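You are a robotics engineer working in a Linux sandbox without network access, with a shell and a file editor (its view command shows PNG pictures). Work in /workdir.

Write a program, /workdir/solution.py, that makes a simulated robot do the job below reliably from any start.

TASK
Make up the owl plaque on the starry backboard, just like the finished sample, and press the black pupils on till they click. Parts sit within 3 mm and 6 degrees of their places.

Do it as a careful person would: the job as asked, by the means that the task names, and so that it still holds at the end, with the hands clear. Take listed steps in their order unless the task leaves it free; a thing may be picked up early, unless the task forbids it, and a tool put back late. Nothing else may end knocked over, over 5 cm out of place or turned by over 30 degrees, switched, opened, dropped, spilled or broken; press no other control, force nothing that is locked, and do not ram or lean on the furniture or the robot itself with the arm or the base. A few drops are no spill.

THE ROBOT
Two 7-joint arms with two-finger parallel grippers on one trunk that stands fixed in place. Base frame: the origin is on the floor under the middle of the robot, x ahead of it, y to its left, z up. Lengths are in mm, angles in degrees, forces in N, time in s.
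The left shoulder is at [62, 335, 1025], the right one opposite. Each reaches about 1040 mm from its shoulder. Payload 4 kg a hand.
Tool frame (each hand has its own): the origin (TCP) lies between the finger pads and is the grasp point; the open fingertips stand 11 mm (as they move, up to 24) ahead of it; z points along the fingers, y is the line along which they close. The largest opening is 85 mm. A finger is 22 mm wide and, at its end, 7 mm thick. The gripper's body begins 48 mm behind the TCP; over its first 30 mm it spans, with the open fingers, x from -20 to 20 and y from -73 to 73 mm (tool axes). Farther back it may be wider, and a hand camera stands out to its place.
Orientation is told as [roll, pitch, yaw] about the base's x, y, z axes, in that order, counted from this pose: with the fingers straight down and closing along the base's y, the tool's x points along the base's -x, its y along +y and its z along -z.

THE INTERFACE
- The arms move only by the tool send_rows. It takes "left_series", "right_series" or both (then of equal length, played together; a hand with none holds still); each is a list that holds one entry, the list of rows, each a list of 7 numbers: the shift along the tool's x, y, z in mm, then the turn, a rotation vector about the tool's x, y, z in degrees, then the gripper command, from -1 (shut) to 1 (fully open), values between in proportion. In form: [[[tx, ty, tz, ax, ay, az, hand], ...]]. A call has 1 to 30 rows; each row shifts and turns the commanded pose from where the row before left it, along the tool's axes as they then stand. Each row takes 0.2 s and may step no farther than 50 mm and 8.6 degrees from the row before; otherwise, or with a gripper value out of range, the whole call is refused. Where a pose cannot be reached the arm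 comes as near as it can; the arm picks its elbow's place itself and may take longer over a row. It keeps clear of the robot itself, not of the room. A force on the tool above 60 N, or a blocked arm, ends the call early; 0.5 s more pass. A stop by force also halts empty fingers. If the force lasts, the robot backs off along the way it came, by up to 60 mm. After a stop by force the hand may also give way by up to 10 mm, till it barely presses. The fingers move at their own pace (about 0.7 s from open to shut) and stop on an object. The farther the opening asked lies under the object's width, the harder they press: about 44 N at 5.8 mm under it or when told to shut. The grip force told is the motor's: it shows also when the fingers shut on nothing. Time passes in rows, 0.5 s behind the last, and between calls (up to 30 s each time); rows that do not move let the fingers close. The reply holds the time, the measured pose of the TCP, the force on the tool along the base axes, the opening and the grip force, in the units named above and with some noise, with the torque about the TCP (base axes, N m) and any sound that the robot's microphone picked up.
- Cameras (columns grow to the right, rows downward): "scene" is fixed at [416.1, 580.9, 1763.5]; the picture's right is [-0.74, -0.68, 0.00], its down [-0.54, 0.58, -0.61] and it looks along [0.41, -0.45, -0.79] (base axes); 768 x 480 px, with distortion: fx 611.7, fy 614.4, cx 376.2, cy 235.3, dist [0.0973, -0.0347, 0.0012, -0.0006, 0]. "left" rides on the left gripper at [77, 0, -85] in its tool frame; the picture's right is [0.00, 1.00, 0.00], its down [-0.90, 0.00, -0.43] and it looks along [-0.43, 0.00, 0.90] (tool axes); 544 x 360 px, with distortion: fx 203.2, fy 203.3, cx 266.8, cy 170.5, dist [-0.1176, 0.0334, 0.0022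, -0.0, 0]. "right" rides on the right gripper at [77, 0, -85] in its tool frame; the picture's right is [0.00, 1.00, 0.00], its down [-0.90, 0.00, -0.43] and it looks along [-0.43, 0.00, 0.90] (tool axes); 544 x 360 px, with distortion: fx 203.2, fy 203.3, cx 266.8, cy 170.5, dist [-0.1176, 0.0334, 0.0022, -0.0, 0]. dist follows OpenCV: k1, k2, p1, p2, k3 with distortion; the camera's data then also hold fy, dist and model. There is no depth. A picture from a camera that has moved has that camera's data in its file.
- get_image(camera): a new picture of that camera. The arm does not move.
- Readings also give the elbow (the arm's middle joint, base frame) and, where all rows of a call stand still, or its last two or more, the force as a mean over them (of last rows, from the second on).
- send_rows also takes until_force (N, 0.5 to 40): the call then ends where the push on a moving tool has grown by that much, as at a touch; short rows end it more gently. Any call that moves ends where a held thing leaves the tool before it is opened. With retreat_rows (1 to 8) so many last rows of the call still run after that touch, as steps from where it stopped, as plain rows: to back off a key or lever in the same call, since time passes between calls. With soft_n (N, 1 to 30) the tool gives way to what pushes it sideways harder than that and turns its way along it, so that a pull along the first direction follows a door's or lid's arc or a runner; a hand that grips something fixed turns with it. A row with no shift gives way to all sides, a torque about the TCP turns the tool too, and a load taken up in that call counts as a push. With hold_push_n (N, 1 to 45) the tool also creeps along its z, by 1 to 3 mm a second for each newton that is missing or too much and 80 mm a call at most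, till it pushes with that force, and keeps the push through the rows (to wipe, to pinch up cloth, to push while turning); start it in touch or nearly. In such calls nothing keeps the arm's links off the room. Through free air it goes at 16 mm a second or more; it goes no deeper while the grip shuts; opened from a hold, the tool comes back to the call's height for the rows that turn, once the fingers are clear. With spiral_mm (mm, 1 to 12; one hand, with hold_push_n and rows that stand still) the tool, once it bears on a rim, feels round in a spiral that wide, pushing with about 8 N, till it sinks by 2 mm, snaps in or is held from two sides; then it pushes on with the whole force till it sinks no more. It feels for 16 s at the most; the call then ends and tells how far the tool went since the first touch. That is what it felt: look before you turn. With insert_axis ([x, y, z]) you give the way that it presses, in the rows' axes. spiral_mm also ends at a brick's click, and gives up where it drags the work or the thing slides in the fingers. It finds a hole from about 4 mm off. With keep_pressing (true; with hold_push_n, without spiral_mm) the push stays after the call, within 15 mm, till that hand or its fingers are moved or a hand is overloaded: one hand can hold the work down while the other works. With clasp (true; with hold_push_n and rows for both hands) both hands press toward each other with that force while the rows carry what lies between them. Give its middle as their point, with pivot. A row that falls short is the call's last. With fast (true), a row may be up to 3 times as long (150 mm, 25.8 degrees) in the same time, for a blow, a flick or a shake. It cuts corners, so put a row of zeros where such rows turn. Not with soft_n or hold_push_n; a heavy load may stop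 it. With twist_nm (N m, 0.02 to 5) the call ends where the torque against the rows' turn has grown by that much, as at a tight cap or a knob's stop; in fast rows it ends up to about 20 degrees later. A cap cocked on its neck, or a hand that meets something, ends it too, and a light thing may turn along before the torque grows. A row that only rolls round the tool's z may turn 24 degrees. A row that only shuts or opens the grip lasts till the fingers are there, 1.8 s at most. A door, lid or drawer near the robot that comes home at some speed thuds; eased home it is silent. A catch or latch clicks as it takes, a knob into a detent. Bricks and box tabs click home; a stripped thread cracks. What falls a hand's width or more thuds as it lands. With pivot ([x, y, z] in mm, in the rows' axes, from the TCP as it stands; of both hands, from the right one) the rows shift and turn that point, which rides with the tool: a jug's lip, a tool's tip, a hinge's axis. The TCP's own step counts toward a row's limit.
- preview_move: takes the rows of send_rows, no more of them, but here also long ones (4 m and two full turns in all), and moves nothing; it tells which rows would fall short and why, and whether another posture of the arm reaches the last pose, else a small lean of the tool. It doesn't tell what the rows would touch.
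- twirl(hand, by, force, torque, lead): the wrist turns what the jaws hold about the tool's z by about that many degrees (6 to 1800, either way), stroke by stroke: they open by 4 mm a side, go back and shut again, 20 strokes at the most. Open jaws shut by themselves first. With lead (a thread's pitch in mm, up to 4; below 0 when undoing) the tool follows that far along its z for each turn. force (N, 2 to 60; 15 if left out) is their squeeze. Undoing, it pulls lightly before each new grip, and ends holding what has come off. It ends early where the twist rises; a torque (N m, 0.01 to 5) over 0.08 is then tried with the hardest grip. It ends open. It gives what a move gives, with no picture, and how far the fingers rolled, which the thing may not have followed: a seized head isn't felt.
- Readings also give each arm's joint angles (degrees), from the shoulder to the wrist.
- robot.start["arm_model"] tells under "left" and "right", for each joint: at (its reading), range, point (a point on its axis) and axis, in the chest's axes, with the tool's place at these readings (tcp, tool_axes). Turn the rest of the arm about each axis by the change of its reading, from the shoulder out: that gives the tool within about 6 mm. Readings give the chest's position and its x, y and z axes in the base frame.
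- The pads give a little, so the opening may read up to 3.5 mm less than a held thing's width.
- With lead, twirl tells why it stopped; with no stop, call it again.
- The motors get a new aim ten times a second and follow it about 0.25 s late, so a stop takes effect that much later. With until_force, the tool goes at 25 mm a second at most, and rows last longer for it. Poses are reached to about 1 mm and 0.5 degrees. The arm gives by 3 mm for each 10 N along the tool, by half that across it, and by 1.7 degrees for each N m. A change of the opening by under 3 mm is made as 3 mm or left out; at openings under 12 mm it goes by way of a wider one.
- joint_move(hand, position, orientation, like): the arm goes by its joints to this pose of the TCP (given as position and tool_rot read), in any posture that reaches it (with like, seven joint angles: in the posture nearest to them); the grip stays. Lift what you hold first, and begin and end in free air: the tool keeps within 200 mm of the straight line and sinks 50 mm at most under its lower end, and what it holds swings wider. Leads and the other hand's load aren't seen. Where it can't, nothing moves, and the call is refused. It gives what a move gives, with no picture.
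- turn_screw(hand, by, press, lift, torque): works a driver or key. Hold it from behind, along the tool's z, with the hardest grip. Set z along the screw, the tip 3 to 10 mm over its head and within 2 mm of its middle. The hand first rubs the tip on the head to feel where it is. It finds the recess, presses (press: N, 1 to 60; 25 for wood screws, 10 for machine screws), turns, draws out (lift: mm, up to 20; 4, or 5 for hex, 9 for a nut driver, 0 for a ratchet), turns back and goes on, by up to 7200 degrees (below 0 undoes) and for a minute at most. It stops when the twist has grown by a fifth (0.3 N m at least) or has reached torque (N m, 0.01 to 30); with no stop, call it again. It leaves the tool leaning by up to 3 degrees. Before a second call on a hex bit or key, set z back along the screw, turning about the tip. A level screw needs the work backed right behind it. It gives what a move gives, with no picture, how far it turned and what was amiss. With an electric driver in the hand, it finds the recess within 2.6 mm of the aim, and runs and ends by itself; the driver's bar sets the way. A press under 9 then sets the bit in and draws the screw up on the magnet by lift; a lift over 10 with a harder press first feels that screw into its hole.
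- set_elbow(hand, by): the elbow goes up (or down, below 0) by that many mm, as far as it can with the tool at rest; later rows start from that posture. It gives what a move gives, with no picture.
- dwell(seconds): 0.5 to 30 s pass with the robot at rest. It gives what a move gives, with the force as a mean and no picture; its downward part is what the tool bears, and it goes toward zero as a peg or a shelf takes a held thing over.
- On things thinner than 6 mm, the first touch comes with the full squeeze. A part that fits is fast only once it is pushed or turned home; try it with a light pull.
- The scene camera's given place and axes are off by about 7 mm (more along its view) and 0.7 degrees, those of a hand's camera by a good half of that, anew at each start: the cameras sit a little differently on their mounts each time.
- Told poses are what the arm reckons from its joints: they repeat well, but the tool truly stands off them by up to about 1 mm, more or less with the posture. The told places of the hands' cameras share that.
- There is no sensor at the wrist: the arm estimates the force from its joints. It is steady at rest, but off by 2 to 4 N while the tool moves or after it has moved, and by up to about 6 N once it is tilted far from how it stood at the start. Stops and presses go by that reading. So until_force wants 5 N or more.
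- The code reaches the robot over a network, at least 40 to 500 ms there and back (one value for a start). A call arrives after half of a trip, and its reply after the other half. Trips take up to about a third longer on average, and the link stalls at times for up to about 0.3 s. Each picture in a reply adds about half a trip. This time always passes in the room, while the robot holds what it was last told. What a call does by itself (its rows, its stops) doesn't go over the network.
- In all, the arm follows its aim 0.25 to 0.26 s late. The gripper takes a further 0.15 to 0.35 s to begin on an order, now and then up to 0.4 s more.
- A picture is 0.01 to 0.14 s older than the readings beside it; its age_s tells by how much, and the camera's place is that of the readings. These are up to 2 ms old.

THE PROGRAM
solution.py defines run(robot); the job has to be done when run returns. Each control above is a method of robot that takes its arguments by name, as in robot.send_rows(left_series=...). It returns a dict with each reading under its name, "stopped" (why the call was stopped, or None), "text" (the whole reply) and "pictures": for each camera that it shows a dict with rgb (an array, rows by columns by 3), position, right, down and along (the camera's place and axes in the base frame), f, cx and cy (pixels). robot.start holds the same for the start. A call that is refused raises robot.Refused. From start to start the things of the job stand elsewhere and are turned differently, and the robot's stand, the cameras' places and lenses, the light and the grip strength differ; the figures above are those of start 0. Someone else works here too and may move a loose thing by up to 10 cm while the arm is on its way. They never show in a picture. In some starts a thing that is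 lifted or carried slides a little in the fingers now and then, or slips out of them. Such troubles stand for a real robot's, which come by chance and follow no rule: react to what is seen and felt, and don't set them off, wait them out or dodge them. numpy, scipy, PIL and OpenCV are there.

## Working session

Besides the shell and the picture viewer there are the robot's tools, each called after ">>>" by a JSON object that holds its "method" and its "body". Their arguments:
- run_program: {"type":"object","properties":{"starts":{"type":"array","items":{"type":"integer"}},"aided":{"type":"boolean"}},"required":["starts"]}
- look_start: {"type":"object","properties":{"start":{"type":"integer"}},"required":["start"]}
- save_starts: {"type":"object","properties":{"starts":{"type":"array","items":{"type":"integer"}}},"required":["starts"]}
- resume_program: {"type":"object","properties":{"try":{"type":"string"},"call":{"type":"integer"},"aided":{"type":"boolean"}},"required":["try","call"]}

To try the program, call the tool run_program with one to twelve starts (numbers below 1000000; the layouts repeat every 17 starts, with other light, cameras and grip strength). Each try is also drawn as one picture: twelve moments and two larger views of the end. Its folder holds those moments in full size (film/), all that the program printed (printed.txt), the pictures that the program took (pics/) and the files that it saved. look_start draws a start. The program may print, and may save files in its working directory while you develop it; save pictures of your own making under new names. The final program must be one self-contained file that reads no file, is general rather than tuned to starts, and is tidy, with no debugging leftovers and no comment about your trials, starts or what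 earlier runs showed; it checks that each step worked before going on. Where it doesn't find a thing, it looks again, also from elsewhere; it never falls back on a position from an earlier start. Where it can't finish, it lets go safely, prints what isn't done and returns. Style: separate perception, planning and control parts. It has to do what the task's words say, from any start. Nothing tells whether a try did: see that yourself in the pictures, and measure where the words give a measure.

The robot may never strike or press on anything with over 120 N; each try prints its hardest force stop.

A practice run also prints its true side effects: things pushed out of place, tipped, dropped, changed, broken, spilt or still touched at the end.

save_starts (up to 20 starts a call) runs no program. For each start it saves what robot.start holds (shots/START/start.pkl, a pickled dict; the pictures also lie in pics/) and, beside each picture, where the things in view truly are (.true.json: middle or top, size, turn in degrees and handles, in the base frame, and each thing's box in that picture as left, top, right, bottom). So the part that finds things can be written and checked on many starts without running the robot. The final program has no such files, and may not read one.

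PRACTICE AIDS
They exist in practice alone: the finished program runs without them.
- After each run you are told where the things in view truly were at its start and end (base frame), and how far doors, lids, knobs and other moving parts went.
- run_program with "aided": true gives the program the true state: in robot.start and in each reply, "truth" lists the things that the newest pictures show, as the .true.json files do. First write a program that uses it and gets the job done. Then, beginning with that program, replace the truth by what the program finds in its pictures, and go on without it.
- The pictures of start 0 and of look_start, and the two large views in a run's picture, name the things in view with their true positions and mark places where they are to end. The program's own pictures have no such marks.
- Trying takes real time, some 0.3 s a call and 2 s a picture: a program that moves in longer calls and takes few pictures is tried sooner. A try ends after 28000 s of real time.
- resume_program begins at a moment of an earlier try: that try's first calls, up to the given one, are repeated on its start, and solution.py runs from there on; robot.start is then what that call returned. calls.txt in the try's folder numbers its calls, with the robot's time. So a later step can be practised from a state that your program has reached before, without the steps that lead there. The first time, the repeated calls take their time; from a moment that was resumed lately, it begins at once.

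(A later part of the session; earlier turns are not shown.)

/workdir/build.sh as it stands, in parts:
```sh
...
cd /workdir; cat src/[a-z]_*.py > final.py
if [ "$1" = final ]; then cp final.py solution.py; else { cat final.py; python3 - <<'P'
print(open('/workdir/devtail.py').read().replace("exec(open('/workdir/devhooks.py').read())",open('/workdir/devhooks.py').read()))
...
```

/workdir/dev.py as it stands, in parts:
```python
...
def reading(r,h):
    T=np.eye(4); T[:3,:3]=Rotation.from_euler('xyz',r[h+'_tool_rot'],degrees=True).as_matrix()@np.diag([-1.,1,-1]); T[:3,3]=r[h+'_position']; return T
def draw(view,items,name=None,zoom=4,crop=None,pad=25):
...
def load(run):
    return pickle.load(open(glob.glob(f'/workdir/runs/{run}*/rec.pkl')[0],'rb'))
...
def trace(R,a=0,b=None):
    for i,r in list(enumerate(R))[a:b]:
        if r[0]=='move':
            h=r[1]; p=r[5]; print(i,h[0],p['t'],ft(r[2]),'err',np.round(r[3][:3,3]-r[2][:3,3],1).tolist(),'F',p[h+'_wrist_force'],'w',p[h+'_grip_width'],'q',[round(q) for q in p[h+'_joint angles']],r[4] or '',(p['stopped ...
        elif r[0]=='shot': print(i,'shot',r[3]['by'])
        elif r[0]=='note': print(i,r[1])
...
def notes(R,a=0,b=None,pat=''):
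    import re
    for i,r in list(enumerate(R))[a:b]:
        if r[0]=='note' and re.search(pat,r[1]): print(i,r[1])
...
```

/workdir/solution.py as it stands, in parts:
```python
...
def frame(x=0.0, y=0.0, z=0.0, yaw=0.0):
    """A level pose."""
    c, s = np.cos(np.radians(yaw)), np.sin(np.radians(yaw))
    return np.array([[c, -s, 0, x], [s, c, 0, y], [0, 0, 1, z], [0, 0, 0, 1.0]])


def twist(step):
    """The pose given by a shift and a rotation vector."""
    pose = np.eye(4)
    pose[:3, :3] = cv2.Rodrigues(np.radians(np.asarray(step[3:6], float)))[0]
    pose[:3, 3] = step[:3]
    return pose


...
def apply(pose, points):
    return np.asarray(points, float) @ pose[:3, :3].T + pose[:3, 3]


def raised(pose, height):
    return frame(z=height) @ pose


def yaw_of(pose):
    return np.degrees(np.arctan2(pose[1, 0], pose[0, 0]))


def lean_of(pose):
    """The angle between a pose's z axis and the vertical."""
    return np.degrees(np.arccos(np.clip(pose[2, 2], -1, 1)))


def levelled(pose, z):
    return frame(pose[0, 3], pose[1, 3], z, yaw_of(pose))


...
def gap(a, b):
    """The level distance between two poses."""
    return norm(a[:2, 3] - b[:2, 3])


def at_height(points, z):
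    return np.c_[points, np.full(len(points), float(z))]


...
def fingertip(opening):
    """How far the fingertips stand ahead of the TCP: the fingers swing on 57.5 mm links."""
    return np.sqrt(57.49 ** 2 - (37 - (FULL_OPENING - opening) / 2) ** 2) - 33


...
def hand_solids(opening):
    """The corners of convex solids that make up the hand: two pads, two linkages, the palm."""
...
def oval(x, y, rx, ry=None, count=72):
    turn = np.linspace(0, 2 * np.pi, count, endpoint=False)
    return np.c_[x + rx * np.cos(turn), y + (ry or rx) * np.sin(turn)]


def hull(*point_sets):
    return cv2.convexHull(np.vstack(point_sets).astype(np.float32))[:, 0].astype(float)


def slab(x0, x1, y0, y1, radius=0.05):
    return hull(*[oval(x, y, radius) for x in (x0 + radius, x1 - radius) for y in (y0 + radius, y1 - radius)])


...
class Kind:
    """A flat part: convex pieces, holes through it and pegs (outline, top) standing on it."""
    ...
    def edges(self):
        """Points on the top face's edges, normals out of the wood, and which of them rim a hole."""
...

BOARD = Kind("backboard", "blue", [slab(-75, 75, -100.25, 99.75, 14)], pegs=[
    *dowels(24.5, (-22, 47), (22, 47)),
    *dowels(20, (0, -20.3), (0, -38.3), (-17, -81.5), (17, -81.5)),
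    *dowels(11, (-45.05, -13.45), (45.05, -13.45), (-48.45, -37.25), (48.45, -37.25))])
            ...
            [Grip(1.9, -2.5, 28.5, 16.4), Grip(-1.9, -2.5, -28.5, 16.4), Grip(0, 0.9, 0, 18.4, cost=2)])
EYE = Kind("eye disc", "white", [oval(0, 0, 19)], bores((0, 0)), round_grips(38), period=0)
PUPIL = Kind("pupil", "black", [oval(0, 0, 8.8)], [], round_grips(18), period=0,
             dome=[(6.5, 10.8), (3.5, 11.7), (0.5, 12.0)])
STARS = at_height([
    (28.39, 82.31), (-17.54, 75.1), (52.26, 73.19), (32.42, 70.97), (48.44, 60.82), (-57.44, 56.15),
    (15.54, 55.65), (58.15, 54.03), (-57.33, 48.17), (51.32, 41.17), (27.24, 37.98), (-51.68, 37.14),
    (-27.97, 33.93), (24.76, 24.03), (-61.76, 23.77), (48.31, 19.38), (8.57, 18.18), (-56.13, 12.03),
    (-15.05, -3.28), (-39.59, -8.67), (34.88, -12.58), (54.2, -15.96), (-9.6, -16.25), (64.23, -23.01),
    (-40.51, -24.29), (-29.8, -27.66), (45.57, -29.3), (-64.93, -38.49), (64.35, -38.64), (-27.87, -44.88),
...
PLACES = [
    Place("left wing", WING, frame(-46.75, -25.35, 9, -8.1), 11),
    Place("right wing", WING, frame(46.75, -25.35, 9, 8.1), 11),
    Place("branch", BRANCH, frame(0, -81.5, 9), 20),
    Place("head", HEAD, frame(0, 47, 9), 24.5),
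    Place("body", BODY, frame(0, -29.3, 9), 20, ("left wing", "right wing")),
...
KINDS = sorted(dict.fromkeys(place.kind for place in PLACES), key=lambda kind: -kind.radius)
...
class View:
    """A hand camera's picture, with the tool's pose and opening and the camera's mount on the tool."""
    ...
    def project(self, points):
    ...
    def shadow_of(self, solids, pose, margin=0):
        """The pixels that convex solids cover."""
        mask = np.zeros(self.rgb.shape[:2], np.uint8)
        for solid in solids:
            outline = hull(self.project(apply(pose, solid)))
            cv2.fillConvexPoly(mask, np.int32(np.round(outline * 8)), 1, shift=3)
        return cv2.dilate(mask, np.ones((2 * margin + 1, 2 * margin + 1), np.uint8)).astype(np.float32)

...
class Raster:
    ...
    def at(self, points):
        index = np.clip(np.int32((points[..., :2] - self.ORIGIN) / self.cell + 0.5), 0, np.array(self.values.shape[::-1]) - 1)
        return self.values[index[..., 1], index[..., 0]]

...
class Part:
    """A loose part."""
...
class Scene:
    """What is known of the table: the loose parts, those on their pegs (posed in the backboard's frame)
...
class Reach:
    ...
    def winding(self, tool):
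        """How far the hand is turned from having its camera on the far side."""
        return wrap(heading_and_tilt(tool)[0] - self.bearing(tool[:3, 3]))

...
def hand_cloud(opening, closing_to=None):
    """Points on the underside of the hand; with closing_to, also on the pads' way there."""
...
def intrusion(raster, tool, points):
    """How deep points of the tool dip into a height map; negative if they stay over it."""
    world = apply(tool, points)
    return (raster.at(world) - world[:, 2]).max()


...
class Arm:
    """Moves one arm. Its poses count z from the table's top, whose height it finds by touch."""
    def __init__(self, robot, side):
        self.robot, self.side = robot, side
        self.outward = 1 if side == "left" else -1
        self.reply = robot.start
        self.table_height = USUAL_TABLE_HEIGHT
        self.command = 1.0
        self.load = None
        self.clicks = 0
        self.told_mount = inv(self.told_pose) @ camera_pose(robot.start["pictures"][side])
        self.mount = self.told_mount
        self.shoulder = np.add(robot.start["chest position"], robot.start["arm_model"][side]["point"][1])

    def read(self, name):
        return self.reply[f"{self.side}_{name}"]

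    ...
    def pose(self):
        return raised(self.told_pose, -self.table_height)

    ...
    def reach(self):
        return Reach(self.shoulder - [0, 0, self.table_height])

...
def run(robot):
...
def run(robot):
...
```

```bash
cd /workdir && cat > mock.py <<'P'
"""A crude stand-in for the robot, only to exercise the program's logic."""
import sys,pickle,glob,json,time,os
src=open('/workdir/solution.py').read(); G={'__name__':'sol'}
import types; M=types.ModuleType('sol'); sys.modules['sol']=M; exec(compile(src,'solution.py','exec'),M.__dict__); globals().update({k:v for k,v in M.__dict__.items() if not k.startswith('__')})
COL={'backboard':(45,70,140),'branch':(85,140,65),'body':(165,105,70),'head':(150,95,62),'wing':(45,150,145),'feet':(220,100,35),'beak':(220,100,35),'heart':(225,130,150),'eye disc':(235,232,225),'pupil':(25,25,30)}
class Mock:
    class Refused(Exception): pass
    def __init__(s,start,events=''):
        s.start=st=pickle.load(open(f'/workdir/shots/{start}/start.pkl','rb')); s.t=0; s.rng=np.random.default_rng(start); s.events=events.split(',')
        T={}
        for f in glob.glob(f'/workdir/shots/{start}/pics/*.true.json'):
            d=json.load(open(f)); d=d if isinstance(d,list) else d.get('things',list(d.values())[0])
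            for x in d: T[(x['name'],tuple(x['centre']))]=x
        s.parts=[]
        for (n,c),x in T.items():
            if 'sample' in n or 'bag' in n or 'gift' in n: continue
            for k in KINDS+[BOARD]:
                if k.name in n: s.parts.append([k,frame(c[0],c[1],0,x['yaw'])])
        s.board=[p for p in s.parts if p[0] is BOARD][0]; s.tool={}; s.mount={}; s.open={}; s.held={}; s.carried=0; s.snapped=[]
        for h in('left','right'):
            a=Arm(s,h); s.tool[h]=a.pose; s.mount[h]=a.mount; s.open[h]=85.; s.held[h]=None
        s.reach={h:Arm(s,h).reach for h in s.tool}; s.npick=0
    def reply(s,stopped=None,**k):
        r=dict(stopped=stopped,t=round(s.t,1),text='',**k)
        for h,T in s.tool.items():
            r[h+'_position']=list(T[:3,3]+[0,0,760]); r[h+'_tool_rot']=list(Rotation.from_matrix(T[:3,:3]*[-1,1,-1]).as_euler('xyz',degrees=True)); r[h+'_grip_width']=s.open[h]
            r[h+'_joint angles']=[0]*6+[s.reach[h].winding(T)*(-1 if h=='left' else 1)]; r[h+'_wrist_force']=[0,0,0]
        return r
    def relief(s,skip,pegs=True):
        sc=Scene(); sc.loose=[Part(k if pegs else Kind(k.name,k.colour,k.pieces,dome=k.dome),p[1]) for p in s.parts for k in [p[0]] if p is not skip]; return sc.relief(0)
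    def floor(s,p,T):
        for pl in PLACES:
            if pl.kind is p[0] and gap(s.board[1]@pl.pose,T)<1.2: return pl.pose[2,3],True
        return s.relief(p).at(apply(T,p[0].footprint)).max(),False
    def drop(s,h,tumble=False):
        p=s.held[h][0]; s.held[h]=None; z,seat=s.floor(p,p[1]); T=levelled(p[1],z)
        if z>0 and not seat:
            from scipy.optimize import linprog
            f=p[0].footprint; hh=s.relief(p).at(apply(T,f)); r=linprog([1,0,0],-np.c_[np.ones(len(f)),f[:,:2]],-hh,bounds=[(0,None),(-.6,.6),(-.6,.6)]).x
            T=levelled(T,r[0])@twist([0,0,0,np.degrees(np.arctan(r[2])),-np.degrees(np.arctan(r[1])),0])
        p[1]=T
        if tumble: print('  MOCK drop',p[0].name,np.round(T[:3,3],1),round(yaw_of(T)),'lean %.0f'%lean_of(T))
    def send_rows(s,until_force=None,**k):
        h='left' if 'left_series' in k else 'right'; rows=k[h+'_series'][0]; heard=None; assert len(rows)<=30
        for r in rows:
            assert norm(r[:3])<=50 and norm(r[3:6])<=8.6,r
            s.t+=.2; T=s.tool[h]@twist(r[:6]); want=(r[6]+1)*42.5
            if s.held[h] and want>s.open[h]: s.drop(h)
            if not s.held[h]:
                was,s.open[h]=s.open[h],want
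                if want<1:
                    for p in s.parts:
                        if p[0] is BOARD: continue
                        c=apply(inv(T)@p[1],np.vstack([np.vstack([p[0].footprint,p[0].edges[0]*[1,1,0]])+[0,0,z] for z in(3,6,9)])); c=c[(abs(c[:,0])<11)&(abs(c[:,1])<was/2+1)&(c[:,2]<fingertip(was)+1)&(c[:,2]>-10)]
                        if len(c)>3:
                            p[1]=T@frame(y=-(c[:,1].max()+c[:,1].min())/2)@inv(T)@p[1]; s.open[h]=np.ptp(c[:,1]); s.held[h]=(p,inv(T)@p[1]); s.npick+=1; s.carried=0; break
            if s.held[h]:
                p,H=s.held[h]; P=T@H; s.carried+=gap(T,s.tool[h]); ev=lambda n:f'{n}{s.npick}' in s.events and not s.events.remove(f'{n}{s.npick}')
                if s.carried>60 and ev('slip') or gap(P,s.board[1])<75 and ev('onboard'):
                    p[1]=P@frame(yaw=25); s.drop(h,True); s.open[h]=0; s.tool[h]=T; return s.reply('the held thing left the tool')
                if s.carried>60 and ev('slide'): H=twist([2.5,0,1,0,3,0])@H; s.held[h]=(p,H); P=T@H; print('  MOCK slide',p[0].name)
                if until_force:
                    z,seat=s.floor(p,P)
                    if P[2,3]<z:
                        s.tool[h]=raised(T,z-P[2,3]); p[1]=s.tool[h]@H
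                        if seat and p[0] is PUPIL and until_force>12 and id(p) not in s.snapped and not 'nosnap' in s.events: s.snapped.append(id(p)); heard='snap'
                        return s.reply('force',heard=heard)
                p[1]=P
            elif until_force:
                d=intrusion(s.relief(None),T,hand_cloud(s.open[h]))
                if d>0: s.tool[h]=raised(T,d); return s.reply('force',heard='snap' if until_force>12 else None)
            s.tool[h]=T
        return s.reply()
    def get_image(s,camera):
        h=camera; p=dict(s.start['pictures'][h]); C=s.tool[h]@s.mount[h]; v=View(p,s.tool[h],s.mount[h],s.open[h]); Z=3
        im=np.zeros((360*Z,544*Z,3),np.uint8); im[:]=(90,60,40)
        def poly(P,c,convex=False):
            if (apply(inv(C),P)[:,2]<5).any(): return
            uv=v.project(P); uv=hull(uv) if convex else uv; cv2.fillPoly(im,[np.int32(((uv+.5)*Z-.5)*16)],tuple(map(float,c)),cv2.LINE_8,4)
        for x in range(380,1100,30):
            for y in range(-750,750,30): poly(at_height(slab(x,x+30,y,y+30)[::4],0) if 0 else np.array([[x,y,0],[x+30,y,0],[x+30,y+30,0],[x,y+30,0]],float),(205,185,75))
        def dense(o): c=np.vstack([o,o[:1]]); return np.vstack([np.linspace(a,b,1+int(norm(b-a)/5),endpoint=False) for a,b in zip(c,c[1:])])
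        for k,T in sorted(s.parts,key=lambda p:p[1][2,3]):
            c=np.array(COL[k.name])
            for o in k.solids: poly(apply(T,o),c*.6,True)
            if k.dome: continue
            for o in k.pieces: poly(apply(T,at_height(dense(o),9)),c)
            for o in k.holes: poly(apply(T,at_height(o,9)),c*.35)
            if k is BOARD:
                for x,y,_ in STARS: poly(apply(T,at_height(oval(x,y,1.1,count=12),9)),(250,250,245))
            for o,top in k.pegs: poly(apply(T,np.vstack([at_height(o,9),at_height(o,top)])),(190,150,110),True)
        im=cv2.resize(im,(544,360),interpolation=cv2.INTER_AREA); im[v.shadow_of(hand_solids(s.open[h]),s.tool[h])>0]=(45,45,42)
        im=np.uint8(np.clip(cv2.GaussianBlur(im,(0,0),.6)+s.rng.normal(0,2,im.shape),0,255))
        p.update(rgb=im,position=C[:3,3]+[0,0,760],right=C[:3,0],down=C[:3,1],along=C[:3,2]); s.n=getattr(s,'n',0)+1
        if f'move{s.npick}' in s.events and s.tool[h][2,3]<100:
            q=min((q for q in s.parts if q[0] is not BOARD),key=lambda q:gap(q[1],s.tool[h]))
            if q[1][2,3]==0 and gap(q[1],s.tool[h])<20: s.events.remove(f'move{s.npick}'); q[1]=frame(45,30)@q[1]; print('  MOCK move',q[0].name)
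        if f'board{s.npick}' in s.events:
            s.events.remove(f'board{s.npick}'); D=frame(20,30)@s.board[1]@frame(yaw=10)@inv(s.board[1]); print('  MOCK board')
            for q in s.parts:
                if q is s.board or 8<q[1][2,3]<28 and not any(x and x[0] is q for x in s.held.values()): q[1]=D@q[1]
        return s.reply(pictures={h:p})
if __name__=='__main__':
    os.makedirs('/workdir/runs/mock',exist_ok=True); os.chdir('/workdir/runs/mock')
    m=Mock(int(sys.argv[1]),sys.argv[2] if len(sys.argv)>2 else ''); print(len(m.parts),'things'); M.run(m)
P
python3 - <<'P'
import json,glob
print(str(json.load(open(glob.glob('/workdir/shots/5/pics/*scene.true.json')[0])))[:200])
P
time python3 mock.py 5 slip1,move2,slide4,onboard6,board9,onboard11,nosnap
```

```text
{'time_s': 0.0, 'things': [{'name': 'starry backboard', 'centre': [567.0, 37.0, 777.0], 'size': [150.0, 200.0, 34.0], 'yaw': -90.0, 'tilt': 0, 'foot_top_z': [760.0, 793.0], 'box': [296, 229, 398, 336]
13 things
  MOCK drop wing [ 480.3 -334.5    0. ] -18 lean 0
Setback: the wing slipped out of the fingers.
  MOCK move wing
Setback: the grip on the wing is 0 mm wide.
Setback: the wing is not where it was seen.
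  MOCK slide branch
  MOCK drop body [515.7  81.2  19.5] -54 lean 2
Setback: the body slipped out of the fingers.
  MOCK board
  MOCK drop beak [580.    2.3  16. ] -61 lean 32
Setback: the beak slipped out of the fingers.
The owl plaque is complete.
cpu 37 s, sim 408 s, 101 pictures
real	0m37.088s
user	0m36.978s
sys	0m0.488s
```

```bash
cd /workdir && python3 -c "
from dev import *
notes(load('mock'),pat='LOCATE|PUSHED|SETBACK|stop \[')
"
```

```text
71 SETBACK in seat: the wing slipped out of the fingers
81 LOCATE wing near [480.4, -334.4, 0.0, -42.8]: [([479.8, -334.4, 0.4, -17.7], 4, 1.0), ([479.9, -334.4, 0.4, -17.8], 3, 1.0)]
120 SETBACK in pick: the grip on the wing is 0 mm wide
127 SETBACK in approach: the wing is not where it was seen
134 LOCATE wing near [599.0, 437.9, 0.0, 157.0]: [([644.3, 467.9, 0.4, 157.0], 2, 0.98), ([644.3, 467.9, 0.3, 156.9], 2, 0.98)]
236 SETBACK in seat: the body slipped out of the fingers
248 LOCATE body near [515.8, 81.2, 0.0, 100.9]: [([515.7, 81.2, 19.9, 125.8], 2, 0.99), ([515.7, 81.2, 19.9, 125.8], 2, 0.99)]
249 PLAN body right at [515.7, 81.2, 19.9, 125.8] w58 head/tilt [36.0, 2.0] cost 7.8 stop [466.0, 176.0, 0.0, 150.0]
254 PLAN body right at [515.9, 81.3, 20.0, 125.8] w58 head/tilt [36.0, 2.0] cost 7.1 stop [466.0, 176.0, 0.0, 150.0]
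314 PUSHED body
398 SETBACK in seat: the beak slipped out of the fingers
410 LOCATE beak near [580.0, 2.3, 0.0, -88.7]: [([580.3, 2.1, 15.7, -61.4], 29, 0.99), ([580.3, 2.1, 15.8, -61.2], 29, 0.99)]
411 PLAN beak right at [580.3, 2.1, 15.7, -61.4] w16 head/tilt [59.0, 12.0] cost 5.0 stop [562.0, -64.0, 0.0, -90.0]
417 PLAN beak right at [580.3, 2.1, 16.1, -62.0] w16 head/tilt [59.0, 12.0] cost 4.0 stop [562.0, -64.0, 0.0, -90.0]
572 PUSHED left pupil
630 PUSHED right pupil
<string>:3: SyntaxWarning: invalid escape sequence '\['
```

>>> {"method": "run_program", "body": {"starts": [1,2,3,4,5,7,9,10,11,12,14,15], "aided": true}}

```text
start 1: the program ran to its end; ended at 558 s after 323 calls; force stops 0; side effects: none; picture: runs/012_start1/film.png
truly, at the start (base frame, mm): starry backboard middle [692.0, 33.0, 777.0], turned -90.0 degrees; wooden branch middle [745.0, 317.0, 764.0], turned 50.0 degrees; wooden owl body middle [588.0, 372.0, 764.0], turned 35.0 degrees; wooden owl head middle [696.0, -218.0, 770.0], turned -88.0 degrees; wooden owl wing middle [568.0, 183.0, 764.0], turned 1.0 degrees; wooden owl wing middle [639.0, -122.0, 764.0], turned -109.0 degrees; wooden owl feet middle [746.0, -349.0, 764.0], turned -174.0 degrees; wooden heart middle [741.0, 184.0, 764.0], turned -65.0 degrees; wooden owl beak middle [716.0, -102.0, 764.0], turned 48.0 degrees; wooden eye disc middle [611.0, 272.0, 764.0], turned -112.0 degrees; wooden eye disc middle [604.0, -310.0, 764.0], turned -69.0 degrees; pupil button middle [709.0, 439.0, 766.0], turned -52.0 degrees; pupil button middle [838.0, -308.0, 766.0], turned -129.0 degrees; bag of carded green buttons middle [892.0, 235.0, 765.0], turned -76.0 degrees
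truly, at the end (base frame, mm): starry backboard middle [691.0, 38.0, 777.0], turned -89.0 degrees; wooden branch middle [611.0, 38.0, 773.0], turned -89.0 degrees; wooden owl body middle [662.0, 38.0, 773.0], turned 91.0 degrees; wooden owl head middle [740.0, 39.0, 779.0], turned -88.0 degrees; wooden owl wing middle [663.0, 86.0, 773.0], turned -97.0 degrees; wooden owl wing middle [664.0, -9.0, 773.0], turned -81.0 degrees; wooden owl feet middle [611.0, 37.0, 782.0], turned -89.0 degrees; wooden heart middle [663.0, 39.0, 782.0], turned -89.0 degrees; wooden owl beak middle [715.0, 38.0, 782.0], turned -88.0 degrees; wooden eye disc middle [738.0, 61.0, 782.0], turned -108.0 degrees; wooden eye disc middle [739.0, 18.0, 782.0], turned -80.0 degrees; pupil button middle [738.0, 61.0, 794.0], turned -86.0 degrees; pupil button middle [739.0, 17.0, 794.0], turned -100.0 degrees
Setback: the left pupil cannot be seated as it is held.
The owl plaque is complete.
cpu 26 s, sim 558 s, 80 pictures

start 2: the program ran to its end; ended at 697 s after 338 calls; force stops 0; side effects: none; picture: runs/012_start2/film.png
truly, at the start (base frame, mm): starry backboard middle [516.0, -22.0, 777.0], turned -89.0 degrees; wooden branch middle [579.0, 277.0, 764.0], turned 3.0 degrees; wooden owl body middle [567.0, 198.0, 764.0], turned 87.0 degrees; wooden owl head middle [555.0, -181.0, 770.0], turned 97.0 degrees; wooden owl wing middle [506.0, 108.0, 764.0], turned 95.0 degrees; wooden owl wing middle [465.0, -262.0, 764.0], turned -19.0 degrees; wooden owl feet middle [482.0, -463.0, 764.0], turned -129.0 degrees; wooden heart middle [462.0, 360.0, 764.0], turned 44.0 degrees; wooden owl beak middle [457.0, -164.0, 764.0], turned 155.0 degrees; wooden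 eye disc middle [611.0, 388.0, 764.0], turned -144.0 degrees; wooden eye disc middle [579.0, -385.0, 764.0], turned 159.0 degrees; pupil button middle [476.0, 253.0, 766.0], turned -24.0 degrees; pupil button middle [641.0, -253.0, 766.0], turned -139.0 degrees; weighing bowl middle [735.0, -270.0, 783.0], turned -90.0 degrees; finished owl sample middle [735.0, -463.0, 856.0], turned -110.0 degrees; cream gift card middle [735.0, 40.0, 760.0], turned -76.0 degrees
truly, at the end (base frame, mm): starry backboard middle [516.0, -23.0, 777.0], turned -88.0 degrees; wooden branch middle [435.0, -26.0, 773.0], turned -88.0 degrees; wooden owl body middle [487.0, -24.0, 773.0], turned 92.0 degrees; wooden owl head middle [565.0, -22.0, 779.0], turned -88.0 degrees; wooden owl wing middle [490.0, -71.0, 773.0], turned -81.0 degrees; wooden owl wing middle [488.0, 23.0, 773.0], turned -96.0 degrees; wooden owl feet middle [435.0, -25.0, 782.0], turned -88.0 degrees; wooden heart middle [488.0, -24.0, 782.0], turned -88.0 degrees; wooden owl beak middle [540.0, -23.0, 782.0], turned -87.0 degrees; wooden eye disc middle [563.0, 1.0, 782.0], turned -129.0 degrees; wooden eye disc middle [564.0, -43.0, 782.0], turned 112.0 degrees; pupil button middle [563.0, 1.0, 794.0], turned -24.0 degrees; pupil button middle [564.0, -43.0, 794.0], turned -4.0 degrees; finished owl sample middle [735.0, -463.0, 856.0], turned -110.0 degrees
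The owl plaque is complete.
cpu 31 s, sim 697 s, 80 pictures

start 3: the program ran to its end; ended at 763 s after 445 calls; force stops 0; side effects: none; picture: runs/012_start3/film.png
truly, at the start (base frame, mm): starry backboard middle [566.0, -49.0, 777.0], turned 90.0 degrees; wooden branch middle [574.0, 201.0, 764.0], turned 36.0 degrees; wooden owl body middle [569.0, 85.0, 764.0], turned -176.0 degrees; wooden owl head middle [552.0, -236.0, 770.0], turned -18.0 degrees; wooden owl wing middle [444.0, 234.0, 764.0], turned 93.0 degrees; wooden owl wing middle [442.0, -171.0, 764.0], turned 67.0 degrees; wooden owl feet middle [437.0, -239.0, 764.0], turned 5.0 degrees; wooden heart middle [582.0, 348.0, 764.0], turned 142.0 degrees; wooden owl beak middle [465.0, -298.0, 764.0], turned -167.0 degrees; wooden eye disc middle [437.0, 90.0, 764.0], turned 74.0 degrees; wooden eye disc middle [516.0, -364.0, 764.0], turned 37.0 degrees; pupil button middle [648.0, 392.0, 766.0], turned 172.0 degrees; pupil button middle [585.0, -435.0, 766.0], turned -82.0 degrees; finished owl sample middle [724.0, -466.0, 856.0], turned -107.0 degrees; weighing bowl middle [735.0, -270.0, 783.0], turned -90.0 degrees; cream gift card middle [735.0, 40.0, 760.0], turned -76.0 degrees
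truly, at the end (base frame, mm): starry backboard middle [577.0, -50.0, 777.0], turned 92.0 degrees; wooden branch middle [659.0, -48.0, 773.0], turned -88.0 degrees; wooden owl body middle [607.0, -49.0, 773.0], turned -88.0 degrees; wooden owl head middle [529.0, -52.0, 779.0], turned 92.0 degrees; wooden owl wing middle [604.0, -2.0, 773.0], turned 100.0 degrees; wooden owl wing middle [607.0, -96.0, 773.0], turned 85.0 degrees; wooden owl feet middle [659.0, -48.0, 782.0], turned -88.0 degrees; wooden heart middle [607.0, -49.0, 782.0], turned 93.0 degrees; wooden owl beak middle [554.0, -51.0, 782.0], turned 92.0 degrees; wooden eye disc middle [531.0, -73.0, 782.0], turned 10.0 degrees; wooden eye disc middle [530.0, -30.0, 782.0], turned -10.0 degrees; pupil button middle [531.0, -74.0, 794.0], turned 125.0 degrees; pupil button middle [530.0, -30.0, 794.0], turned -7.0 degrees; finished owl sample middle [724.0, -466.0, 856.0], turned -107.0 degrees
Setback: the head slipped out of the fingers.
Setback: the head slipped out of the fingers.
Setback: the grip on the body is 0 mm wide.
Setback: the body is not where it was seen.
Setback: the heart does not go on its pegs.
Setback: the heart does not go on its pegs.
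Setback: the heart slipped out of the fingers.
The owl plaque is complete.
cpu 42 s, sim 763 s, 108 pictures

start 4: the program ran to its end; ended at 533 s after 303 calls; force stops 0; side effects: none; picture: runs/012_start4/film.png
truly, at the start (base frame, mm): starry backboard middle [661.0, -5.0, 777.0], turned -92.0 degrees; wooden branch middle [640.0, 308.0, 764.0], turned 67.0 degrees; wooden owl body middle [701.0, 159.0, 764.0], turned -69.0 degrees; wooden owl head middle [717.0, -161.0, 770.0], turned -82.0 degrees; wooden owl wing middle [552.0, 405.0, 764.0], turned 10.0 degrees; wooden owl wing middle [528.0, -226.0, 764.0], turned 1.0 degrees; wooden owl feet middle [586.0, -292.0, 764.0], turned 8.0 degrees; wooden heart middle [602.0, 177.0, 764.0], turned -93.0 degrees; wooden owl beak middle [593.0, -211.0, 764.0], turned 72.0 degrees; wooden eye disc middle [530.0, 131.0, 764.0], turned -147.0 degrees; wooden eye disc middle [608.0, -412.0, 764.0], turned 151.0 degrees; pupil button middle [713.0, 344.0, 766.0], turned 51.0 degrees; pupil button middle [514.0, -75.0, 766.0], turned 88.0 degrees
truly, at the end (base frame, mm): starry backboard middle [662.0, -4.0, 777.0], turned -93.0 degrees; wooden branch middle [582.0, 0.0, 773.0], turned -93.0 degrees; wooden owl body middle [634.0, -3.0, 773.0], turned -93.0 degrees; wooden owl head middle [711.0, -6.0, 779.0], turned -93.0 degrees; wooden owl wing middle [637.0, 44.0, 773.0], turned -101.0 degrees; wooden owl wing middle [632.0, -50.0, 773.0], turned -85.0 degrees; wooden owl feet middle [582.0, 0.0, 782.0], turned 87.0 degrees; wooden heart middle [633.0, -3.0, 782.0], turned -91.0 degrees; wooden owl beak middle [686.0, -5.0, 782.0], turned -94.0 degrees; wooden eye disc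 middle [710.0, 15.0, 782.0], turned -169.0 degrees; wooden eye disc middle [708.0, -28.0, 782.0], turned -115.0 degrees; pupil button middle [713.0, 344.0, 766.0], turned 51.0 degrees; pupil button middle [708.0, -28.0, 794.0], turned 132.0 degrees
Setback: there is no way to take the pupil.
Setback: there is no way to take the pupil.
Setback: there is no way to take the pupil.
Setback: there is no way to take the pupil.
Setback: there is no way to take the pupil.
Setback: there is no way to take the pupil.
Setback: there is no way to take the pupil.
Setback: there is no way to take the pupil.
Not done: left pupil.
cpu 30 s, sim 533 s, 78 pictures

start 5: the program ran to its end; ended at 675 s after 335 calls; force stops 0; side effects: none; picture: runs/012_start5/film.png
truly, at the start (base frame, mm): starry backboard middle [567.0, 37.0, 777.0], turned -90.0 degrees; wooden branch middle [584.0, 357.0, 764.0], turned -2.0 degrees; wooden owl body middle [439.0, 236.0, 764.0], turned -41.0 degrees; wooden owl head middle [608.0, -136.0, 770.0], turned -74.0 degrees; wooden owl wing middle [599.0, 438.0, 764.0], turned 157.0 degrees; wooden owl wing middle [470.0, -408.0, 764.0], turned -33.0 degrees; wooden owl feet middle [461.0, -174.0, 764.0], turned -161.0 degrees; wooden heart middle [408.0, 6.0, 764.0], turned -91.0 degrees; wooden owl beak middle [442.0, -296.0, 764.0], turned -125.0 degrees; wooden eye disc middle [585.0, 275.0, 764.0], turned -25.0 degrees; wooden eye disc middle [505.0, -111.0, 764.0], turned -108.0 degrees; pupil button middle [558.0, 187.0, 766.0], turned 127.0 degrees; pupil button middle [514.0, -280.0, 766.0], turned 105.0 degrees; weighing bowl middle [735.0, -220.0, 783.0], turned -90.0 degrees; bag of carded green buttons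 middle [742.0, 235.0, 765.0], turned -76.0 degrees; finished owl sample middle [727.0, -386.0, 856.0], turned -99.0 degrees
truly, at the end (base frame, mm): starry backboard middle [571.0, 33.0, 777.0], turned -90.0 degrees; wooden branch middle [490.0, 33.0, 773.0], turned -90.0 degrees; wooden owl body middle [542.0, 34.0, 773.0], turned -90.0 degrees; wooden owl head middle [620.0, 34.0, 779.0], turned -90.0 degrees; wooden owl wing middle [543.0, -14.0, 773.0], turned -82.0 degrees; wooden owl wing middle [542.0, 80.0, 773.0], turned -98.0 degrees; wooden owl feet middle [490.0, 33.0, 782.0], turned -90.0 degrees; wooden heart middle [542.0, 33.0, 782.0], turned -90.0 degrees; wooden owl beak middle [594.0, 34.0, 782.0], turned -92.0 degrees; wooden eye disc middle [618.0, 11.0, 782.0], turned -66.0 degrees; wooden eye disc middle [618.0, 56.0, 782.0], turned -93.0 degrees; pupil button middle [618.0, 55.0, 794.0], turned 106.0 degrees; pupil button middle [618.0, 11.0, 794.0], turned 149.0 degrees; finished owl sample middle [727.0, -386.0, 856.0], turned -99.0 degrees
The owl plaque is complete.
cpu 32 s, sim 674 s, 80 pictures

start 7: the program ran to its end; ended at 724 s after 374 calls; force stops 0; side effects: none; picture: runs/012_start7/film.png
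truly, at the start (base frame, mm): starry backboard middle [519.0, 90.0, 777.0], turned -97.0 degrees; wooden branch middle [556.0, 358.0, 764.0], turned -14.0 degrees; wooden owl body middle [530.0, 254.0, 764.0], turned -84.0 degrees; wooden owl head middle [587.0, -137.0, 770.0], turned -154.0 degrees; wooden owl wing middle [543.0, 454.0, 764.0], turned -2.0 degrees; wooden owl wing middle [437.0, -63.0, 764.0], turned -63.0 degrees; wooden owl feet middle [539.0, -389.0, 764.0], turned -158.0 degrees; wooden heart middle [427.0, 229.0, 764.0], turned 4.0 degrees; wooden owl beak middle [598.0, -280.0, 764.0], turned 117.0 degrees; wooden eye disc middle [672.0, 107.0, 764.0], turned 115.0 degrees; wooden eye disc middle [478.0, -237.0, 764.0], turned -49.0 degrees; pupil button middle [613.0, 271.0, 766.0], turned 15.0 degrees; pupil button middle [551.0, -258.0, 766.0], turned -145.0 degrees; cream gift card middle [735.0, 140.0, 760.0], turned -76.0 degrees; blue gift card middle [755.0, -5.0, 760.0], turned -99.0 degrees; bag of carded green buttons middle [742.0, 285.0, 765.0], turned -76.0 degrees
truly, at the end (base frame, mm): starry backboard middle [519.0, 89.0, 777.0], turned -97.0 degrees; wooden branch middle [438.0, 99.0, 773.0], turned -97.0 degrees; wooden owl body middle [491.0, 92.0, 773.0], turned -100.0 degrees; wooden owl head middle [567.0, 83.0, 779.0], turned -97.0 degrees; wooden owl wing middle [486.0, 45.0, 773.0], turned -89.0 degrees; wooden owl wing middle [497.0, 138.0, 773.0], turned -105.0 degrees; wooden owl feet middle [439.0, 99.0, 782.0], turned -97.0 degrees; wooden heart middle [490.0, 92.0, 782.0], turned -98.0 degrees; wooden owl beak middle [542.0, 86.0, 782.0], turned -97.0 degrees; wooden eye disc middle [562.0, 60.0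, 782.0], turned 46.0 degrees; wooden eye disc middle [569.0, 105.0, 782.0], turned -1.0 degrees; pupil button middle [568.0, 105.0, 794.0], turned -36.0 degrees; pupil button middle [563.0, 61.0, 794.0], turned -37.0 degrees; finished owl sample middle [734.0, -370.0, 856.0], turned -118.0 degrees
Setback: the head slipped out of the fingers.
Setback: the head slipped out of the fingers.
Setback: the heart slipped out of the fingers.
Setback: the grip on the pupil is 0 mm wide.
Setback: the pupil is not where it was seen.
The owl plaque is complete.
cpu 40 s, sim 723 s, 95 pictures

start 9: the program ran to its end; ended at 570 s after 287 calls; force stops 0; side effects: none; picture: runs/012_start9/film.png
truly, at the start (base frame, mm): starry backboard middle [713.0, -66.0, 777.0], turned -88.0 degrees; wooden branch middle [606.0, 75.0, 764.0], turned 11.0 degrees; wooden owl body middle [736.0, 102.0, 764.0], turned -168.0 degrees; wooden owl head middle [738.0, -251.0, 770.0], turned -85.0 degrees; wooden owl wing middle [616.0, 316.0, 764.0], turned 62.0 degrees; wooden owl wing middle [632.0, -238.0, 764.0], turned 175.0 degrees; wooden owl feet middle [615.0, -466.0, 764.0], turned 118.0 degrees; wooden heart middle [581.0, 171.0, 764.0], turned 30.0 degrees; wooden owl beak middle [580.0, -235.0, 764.0], turned -33.0 degrees; wooden eye disc middle [653.0, 197.0, 764.0], turned 161.0 degrees; wooden eye disc middle [638.0, -333.0, 764.0], turned -70.0 degrees; pupil button middle [693.0, 271.0, 766.0], turned -64.0 degrees; pupil button middle [760.0, -367.0, 766.0], turned 0.0 degrees; bag of carded green buttons middle [892.0, 135.0, 765.0], turned -76.0 degrees; cream gift card middle [885.0, -10.0, 760.0], turned -76.0 degrees
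truly, at the end (base frame, mm): starry backboard middle [713.0, -67.0, 777.0], turned -88.0 degrees; wooden branch middle [633.0, -71.0, 773.0], turned -87.0 degrees; wooden owl body middle [685.0, -68.0, 773.0], turned -88.0 degrees; wooden owl head middle [762.0, -64.0, 779.0], turned -88.0 degrees; wooden owl wing middle [688.0, -115.0, 773.0], turned -80.0 degrees; wooden owl wing middle [684.0, -21.0, 773.0], turned -96.0 degrees; wooden owl feet middle [632.0, -70.0, 782.0], turned 92.0 degrees; wooden heart middle [581.0, 171.0, 764.0], turned 30.0 degrees; wooden owl beak middle [736.0, -65.0, 782.0], turned -90.0 degrees; wooden eye disc middle [762.0, -87.0, 782.0], turned 70.0 degrees; wooden eye disc middle [759.0, -43.0, 782.0], turned -5.0 degrees; pupil button middle [693.0, 271.0, 766.0], turned -64.0 degrees; pupil button middle [760.0, -367.0, 766.0], turned 0.0 degrees
Setback: the feet is not where it was seen.
Setback: there is no way to take the heart.
Setback: there is no way to take the heart.
Setback: there is no way to take the heart.
Setback: there is no way to take the heart.
Setback: there is no way to take the heart.
Setback: there is no way to take the heart.
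Setback: there is no way to take the heart.
Setback: there is no way to take the heart.
Setback: there is no way to take the pupil.
Setback: there is no way to take the pupil.
Setback: there is no way to take the pupil.
Setback: there is no way to take the pupil.
Setback: there is no way to take the pupil.
Setback: there is no way to take the pupil.
Setback: there is no way to take the pupil.
Setback: there is no way to take the pupil.
Setback: there is no way to take the pupil.
Setback: there is no way to take the pupil.
Setback: there is no way to take the pupil.
Setback: there is no way to take the pupil.
Setback: there is no way to take the pupil.
Setback: there is no way to take the pupil.
Setback: there is no way to take the pupil.
Setback: there is no way to take the pupil.
Not done: heart, left pupil, right pupil.
cpu 27 s, sim 570 s, 72 pictures

start 10: the program ran to its end; ended at 671 s after 379 calls; force stops 0; side effects: none; picture: runs/012_start10/film.png
truly, at the start (base frame, mm): starry backboard middle [634.0, 3.0, 777.0], turned -87.0 degrees; wooden branch middle [721.0, 294.0, 764.0], turned -86.0 degrees; wooden owl body middle [641.0, 183.0, 764.0], turned -124.0 degrees; wooden owl head middle [707.0, -154.0, 770.0], turned -75.0 degrees; wooden owl wing middle [557.0, 400.0, 764.0], turned -158.0 degrees; wooden owl wing middle [626.0, -398.0, 764.0], turned -80.0 degrees; wooden owl feet middle [565.0, -278.0, 764.0], turned 92.0 degrees; wooden heart middle [641.0, 282.0, 764.0], turned 43.0 degrees; wooden owl beak middle [733.0, -283.0, 764.0], turned -170.0 degrees; wooden eye disc middle [524.0, 271.0, 764.0], turned 130.0 degrees; wooden eye disc middle [600.0, -152.0, 764.0], turned 139.0 degrees; pupil button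 middle [611.0, 440.0, 766.0], turned -151.0 degrees; pupil button middle [675.0, -307.0, 766.0], turned 128.0 degrees; bag of carded green buttons middle [842.0, 235.0, 765.0], turned -76.0 degrees; cream gift card middle [835.0, 90.0, 760.0], turned -76.0 degrees
truly, at the end (base frame, mm): starry backboard middle [634.0, -2.0, 777.0], turned -87.0 degrees; wooden branch middle [553.0, -7.0, 773.0], turned -87.0 degrees; wooden owl body middle [604.0, -4.0, 773.0], turned -87.0 degrees; wooden owl head middle [682.0, 2.0, 779.0], turned -87.0 degrees; wooden owl wing middle [603.0, 43.0, 773.0], turned -95.0 degrees; wooden owl wing middle [608.0, -50.0, 773.0], turned -79.0 degrees; wooden owl feet middle [553.0, -6.0, 782.0], turned 94.0 degrees; wooden heart middle [605.0, -3.0, 782.0], turned -87.0 degrees; wooden owl beak middle [656.0, 0.0, 782.0], turned -87.0 degrees; wooden eye disc middle [681.0, -21.0, 782.0], turned 24.0 degrees; wooden eye disc middle [679.0, 23.0, 782.0], turned 157.0 degrees; pupil button middle [679.0, 23.0, 794.0], turned 174.0 degrees; pupil button middle [682.0, -21.0, 794.0], turned 161.0 degrees
Setback: the heart cannot be seated as it is held.
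Setback: the left pupil does not go on its pegs.
Setback: the left pupil cannot be seated as it is held.
The owl plaque is complete.
cpu 32 s, sim 671 s, 90 pictures

start 11: the program ran to its end; ended at 748 s after 365 calls; force stops 0; side effects: none; picture: runs/012_start11/film.png
truly, at the start (base frame, mm): starry backboard middle [592.0, -82.0, 777.0], turned -92.0 degrees; wooden branch middle [532.0, 218.0, 764.0], turned 92.0 degrees; wooden owl body middle [619.0, 205.0, 764.0], turned 30.0 degrees; wooden owl head middle [651.0, -249.0, 770.0], turned -179.0 degrees; wooden owl wing middle [456.0, 3.0, 764.0], turned 176.0 degrees; wooden owl wing middle [505.0, -224.0, 764.0], turned 139.0 degrees; wooden owl feet middle [557.0, -314.0, 764.0], turned -5.0 degrees; wooden heart middle [539.0, 107.0, 764.0], turned 73.0 degrees; wooden owl beak middle [588.0, -475.0, 764.0], turned -22.0 degrees; wooden eye disc middle [646.0, 66.0, 764.0], turned -25.0 degrees; wooden eye disc middle [527.0, -418.0, 764.0], turned -61.0 degrees; pupil button middle [688.0, 328.0, 766.0], turned -155.0 degrees; pupil button middle [629.0, -404.0, 766.0], turned -139.0 degrees
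truly, at the end (base frame, mm): starry backboard middle [594.0, -86.0, 777.0], turned -92.0 degrees; wooden branch middle [513.0, -84.0, 773.0], turned 88.0 degrees; wooden owl body middle [565.0, -85.0, 773.0], turned 88.0 degrees; wooden owl head middle [642.0, -86.0, 779.0], turned -92.0 degrees; wooden owl wing middle [568.0, -38.0, 773.0], turned -100.0 degrees; wooden owl wing middle [564.0, -132.0, 773.0], turned -84.0 degrees; wooden owl feet middle [514.0, -83.0, 782.0], turned -92.0 degrees; wooden heart middle [565.0, -85.0, 782.0], turned -92.0 degrees; wooden owl beak middle [616.0, -85.0, 782.0], turned -93.0 degrees; wooden eye disc middle [641.0, -109.0, 782.0], turned 32.0 degrees; wooden eye disc middle [642.0, -65.0, 782.0], turned -19.0 degrees; pupil button middle [663.0, -126.0, 784.0], turned -62.0 degrees; pupil button middle [642.0, -65.0, 794.0], turned -127.0 degrees
Setback: the right pupil is not seen on its pegs.
Setback: the pupil is not where it was seen.
Setback: there is no way to take the pupil.
Setback: there is no way to take the pupil.
Setback: there is no way to take the pupil.
Setback: there is no way to take the pupil.
Setback: there is no way to take the pupil.
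Setback: there is no way to take the pupil.
Not done: right pupil.
cpu 34 s, sim 748 s, 103 pictures

start 12: the program ran to its end; ended at 672 s after 395 calls; force stops 0; side effects: none; picture: runs/012_start12/film.png
truly, at the start (base frame, mm): starry backboard middle [667.0, 135.0, 777.0], turned -91.0 degrees; wooden branch middle [692.0, 438.0, 764.0], turned 175.0 degrees; wooden owl body middle [658.0, 340.0, 764.0], turned 166.0 degrees; wooden owl head middle [685.0, -45.0, 770.0], turned -1.0 degrees; wooden owl wing middle [587.0, 518.0, 764.0], turned -39.0 degrees; wooden owl wing middle [514.0, 77.0, 764.0], turned -8.0 degrees; wooden owl feet middle [553.0, -268.0, 764.0], turned 99.0 degrees; wooden heart middle [583.0, 428.0, 764.0], turned -79.0 degrees; wooden owl beak middle [528.0, -157.0, 764.0], turned 29.0 degrees; wooden eye disc middle [697.0, 509.0, 764.0], turned -178.0 degrees; wooden eye disc middle [541.0, -49.0, 764.0], turned 156.0 degrees; pupil button middle [560.0, 310.0, 766.0], turned 119.0 degrees; pupil button middle [645.0, -177.0, 766.0], turned 86.0 degrees
truly, at the end (base frame, mm): starry backboard middle [664.0, 136.0, 777.0], turned -91.0 degrees; wooden branch middle [583.0, 139.0, 773.0], turned 89.0 degrees; wooden owl body middle [635.0, 137.0, 773.0], turned 88.0 degrees; wooden owl head middle [713.0, 136.0, 779.0], turned -92.0 degrees; wooden owl wing middle [637.0, 184.0, 773.0], turned -100.0 degrees; wooden owl wing middle [635.0, 90.0, 773.0], turned -83.0 degrees; wooden owl feet middle [583.0, 138.0, 782.0], turned 90.0 degrees; wooden heart middle [635.0, 137.0, 782.0], turned -91.0 degrees; wooden owl beak middle [687.0, 136.0, 782.0], turned -92.0 degrees; wooden eye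 disc middle [710.0, 113.0, 782.0], turned 104.0 degrees; wooden eye disc middle [711.0, 157.0, 782.0], turned -143.0 degrees; pupil button middle [712.0, 157.0, 794.0], turned -28.0 degrees; pupil button middle [711.0, 113.0, 794.0], turned 107.0 degrees
Setback: the left pupil cannot be seated as it is held.
Setback: the right pupil cannot be seated as it is held.
Setback: the right pupil cannot be seated as it is held.
The owl plaque is complete.
cpu 32 s, sim 672 s, 92 pictures

start 14: the program ran to its end; ended at 439 s after 251 calls; force stops 0; side effects: none; picture: runs/012_start14/film.png
truly, at the start (base frame, mm): starry backboard middle [600.0, -70.0, 777.0], turned -90.0 degrees; wooden branch middle [642.0, 342.0, 764.0], turned 140.0 degrees; wooden owl body middle [513.0, 357.0, 764.0], turned 141.0 degrees; wooden owl head middle [602.0, -491.0, 770.0], turned 0.0 degrees; wooden owl wing middle [570.0, 154.0, 764.0], turned -117.0 degrees; wooden owl wing middle [655.0, -212.0, 764.0], turned -7.0 degrees; wooden owl feet middle [580.0, -309.0, 764.0], turned 23.0 degrees; wooden heart middle [540.0, 72.0, 764.0], turned -35.0 degrees; wooden owl beak middle [659.0, -375.0, 764.0], turned -75.0 degrees; wooden eye disc middle [663.0, 247.0, 764.0], turned 44.0 degrees; wooden eye disc middle [575.0, -230.0, 764.0], turned -32.0 degrees; pupil button middle [599.0, 45.0, 766.0], turned 128.0 degrees; pupil button middle [538.0, -370.0, 766.0], turned 120.0 degrees; finished owl sample middle [787.0, -527.0, 856.0], turned -98.0 degrees; weighing bowl middle [785.0, -320.0, 783.0], turned -90.0 degrees; bag of carded green buttons middle [792.0, 135.0, 765.0], turned -76.0 degrees
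truly, at the end (base frame, mm): starry backboard middle [599.0, -66.0, 777.0], turned -89.0 degrees; wooden branch middle [518.0, -67.0, 773.0], turned 91.0 degrees; wooden owl body middle [570.0, -66.0, 773.0], turned 91.0 degrees; wooden owl head middle [648.0, -66.0, 779.0], turned -89.0 degrees; wooden owl wing middle [571.0, -19.0, 773.0], turned -98.0 degrees; wooden owl wing middle [572.0, -114.0, 773.0], turned -81.0 degrees; wooden owl feet middle [518.0, -67.0, 782.0], turned 91.0 degrees; wooden heart middle [540.0, 72.0, 764.0], turned -35.0 degrees; wooden owl beak middle [622.0, -66.0, 782.0], turned -89.0 degrees; wooden eye disc middle [646.0, -87.0, 782.0], turned 10.0 degrees; wooden eye disc middle [646.0, -44.0, 782.0], turned -16.0 degrees; pupil button middle [646.0, -44.0, 794.0], turned 104.0 degrees; pupil button middle [538.0, -370.0, 766.0], turned 120.0 degrees
Setback: there is no way to take the heart.
Setback: there is no way to take the heart.
Setback: there is no way to take the heart.
Setback: there is no way to take the heart.
Setback: there is no way to take the heart.
Setback: there is no way to take the heart.
Setback: there is no way to take the heart.
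Setback: there is no way to take the heart.
Setback: there is no way to take the pupil.
Setback: there is no way to take the pupil.
Setback: there is no way to take the pupil.
Setback: there is no way to take the pupil.
Setback: there is no way to take the pupil.
Setback: there is no way to take the pupil.
Setback: there is no way to take the pupil.
Setback: there is no way to take the pupil.
Not done: heart, right pupil.
cpu 30 s, sim 439 s, 68 pictures

start 15: the program ran to its end; ended at 516 s after 296 calls; force stops 0; side effects: none; picture: runs/012_start15/film.png
truly, at the start (base frame, mm): starry backboard middle [653.0, 32.0, 777.0], turned -93.0 degrees; wooden branch middle [673.0, 305.0, 764.0], turned 66.0 degrees; wooden owl body middle [716.0, 180.0, 764.0], turned -96.0 degrees; wooden owl head middle [740.0, -171.0, 770.0], turned -39.0 degrees; wooden owl wing middle [598.0, 185.0, 764.0], turned -142.0 degrees; wooden owl wing middle [673.0, -313.0, 764.0], turned -134.0 degrees; wooden owl feet middle [803.0, -68.0, 764.0], turned 88.0 degrees; wooden heart middle [765.0, 320.0, 764.0], turned -71.0 degrees; wooden owl beak middle [766.0, -263.0, 764.0], turned -16.0 degrees; wooden eye disc middle [697.0, 427.0, 764.0], turned 171.0 degrees; wooden eye disc middle [634.0, -135.0, 764.0], turned -80.0 degrees; pupil button middle [619.0, 413.0, 766.0], turned -86.0 degrees; pupil button middle [629.0, -245.0, 766.0], turned 125.0 degrees
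truly, at the end (base frame, mm): starry backboard middle [653.0, 32.0, 777.0], turned -93.0 degrees; wooden branch middle [572.0, 37.0, 773.0], turned -94.0 degrees; wooden owl body middle [625.0, 33.0, 773.0], turned -93.0 degrees; wooden owl head middle [702.0, 30.0, 779.0], turned -94.0 degrees; wooden owl wing middle [628.0, 80.0, 773.0], turned -101.0 degrees; wooden owl wing middle [622.0, -12.0, 773.0], turned -85.0 degrees; wooden owl feet middle [572.0, 38.0, 782.0], turned 87.0 degrees; wooden heart middle [625.0, 34.0, 782.0], turned -94.0 degrees; wooden owl beak middle [676.0, 32.0, 782.0], turned -95.0 degrees; wooden eye disc middle [702.0, 51.0, 782.0], turned 167.0 degrees; wooden eye disc middle [699.0, 7.0, 782.0], turned -82.0 degrees; pupil button middle [701.0, 52.0, 794.0], turned -122.0 degrees; pupil button middle [699.0, 8.0, 794.0], turned 134.0 degrees
The owl plaque is complete.
cpu 26 s, sim 516 s, 79 pictures
```

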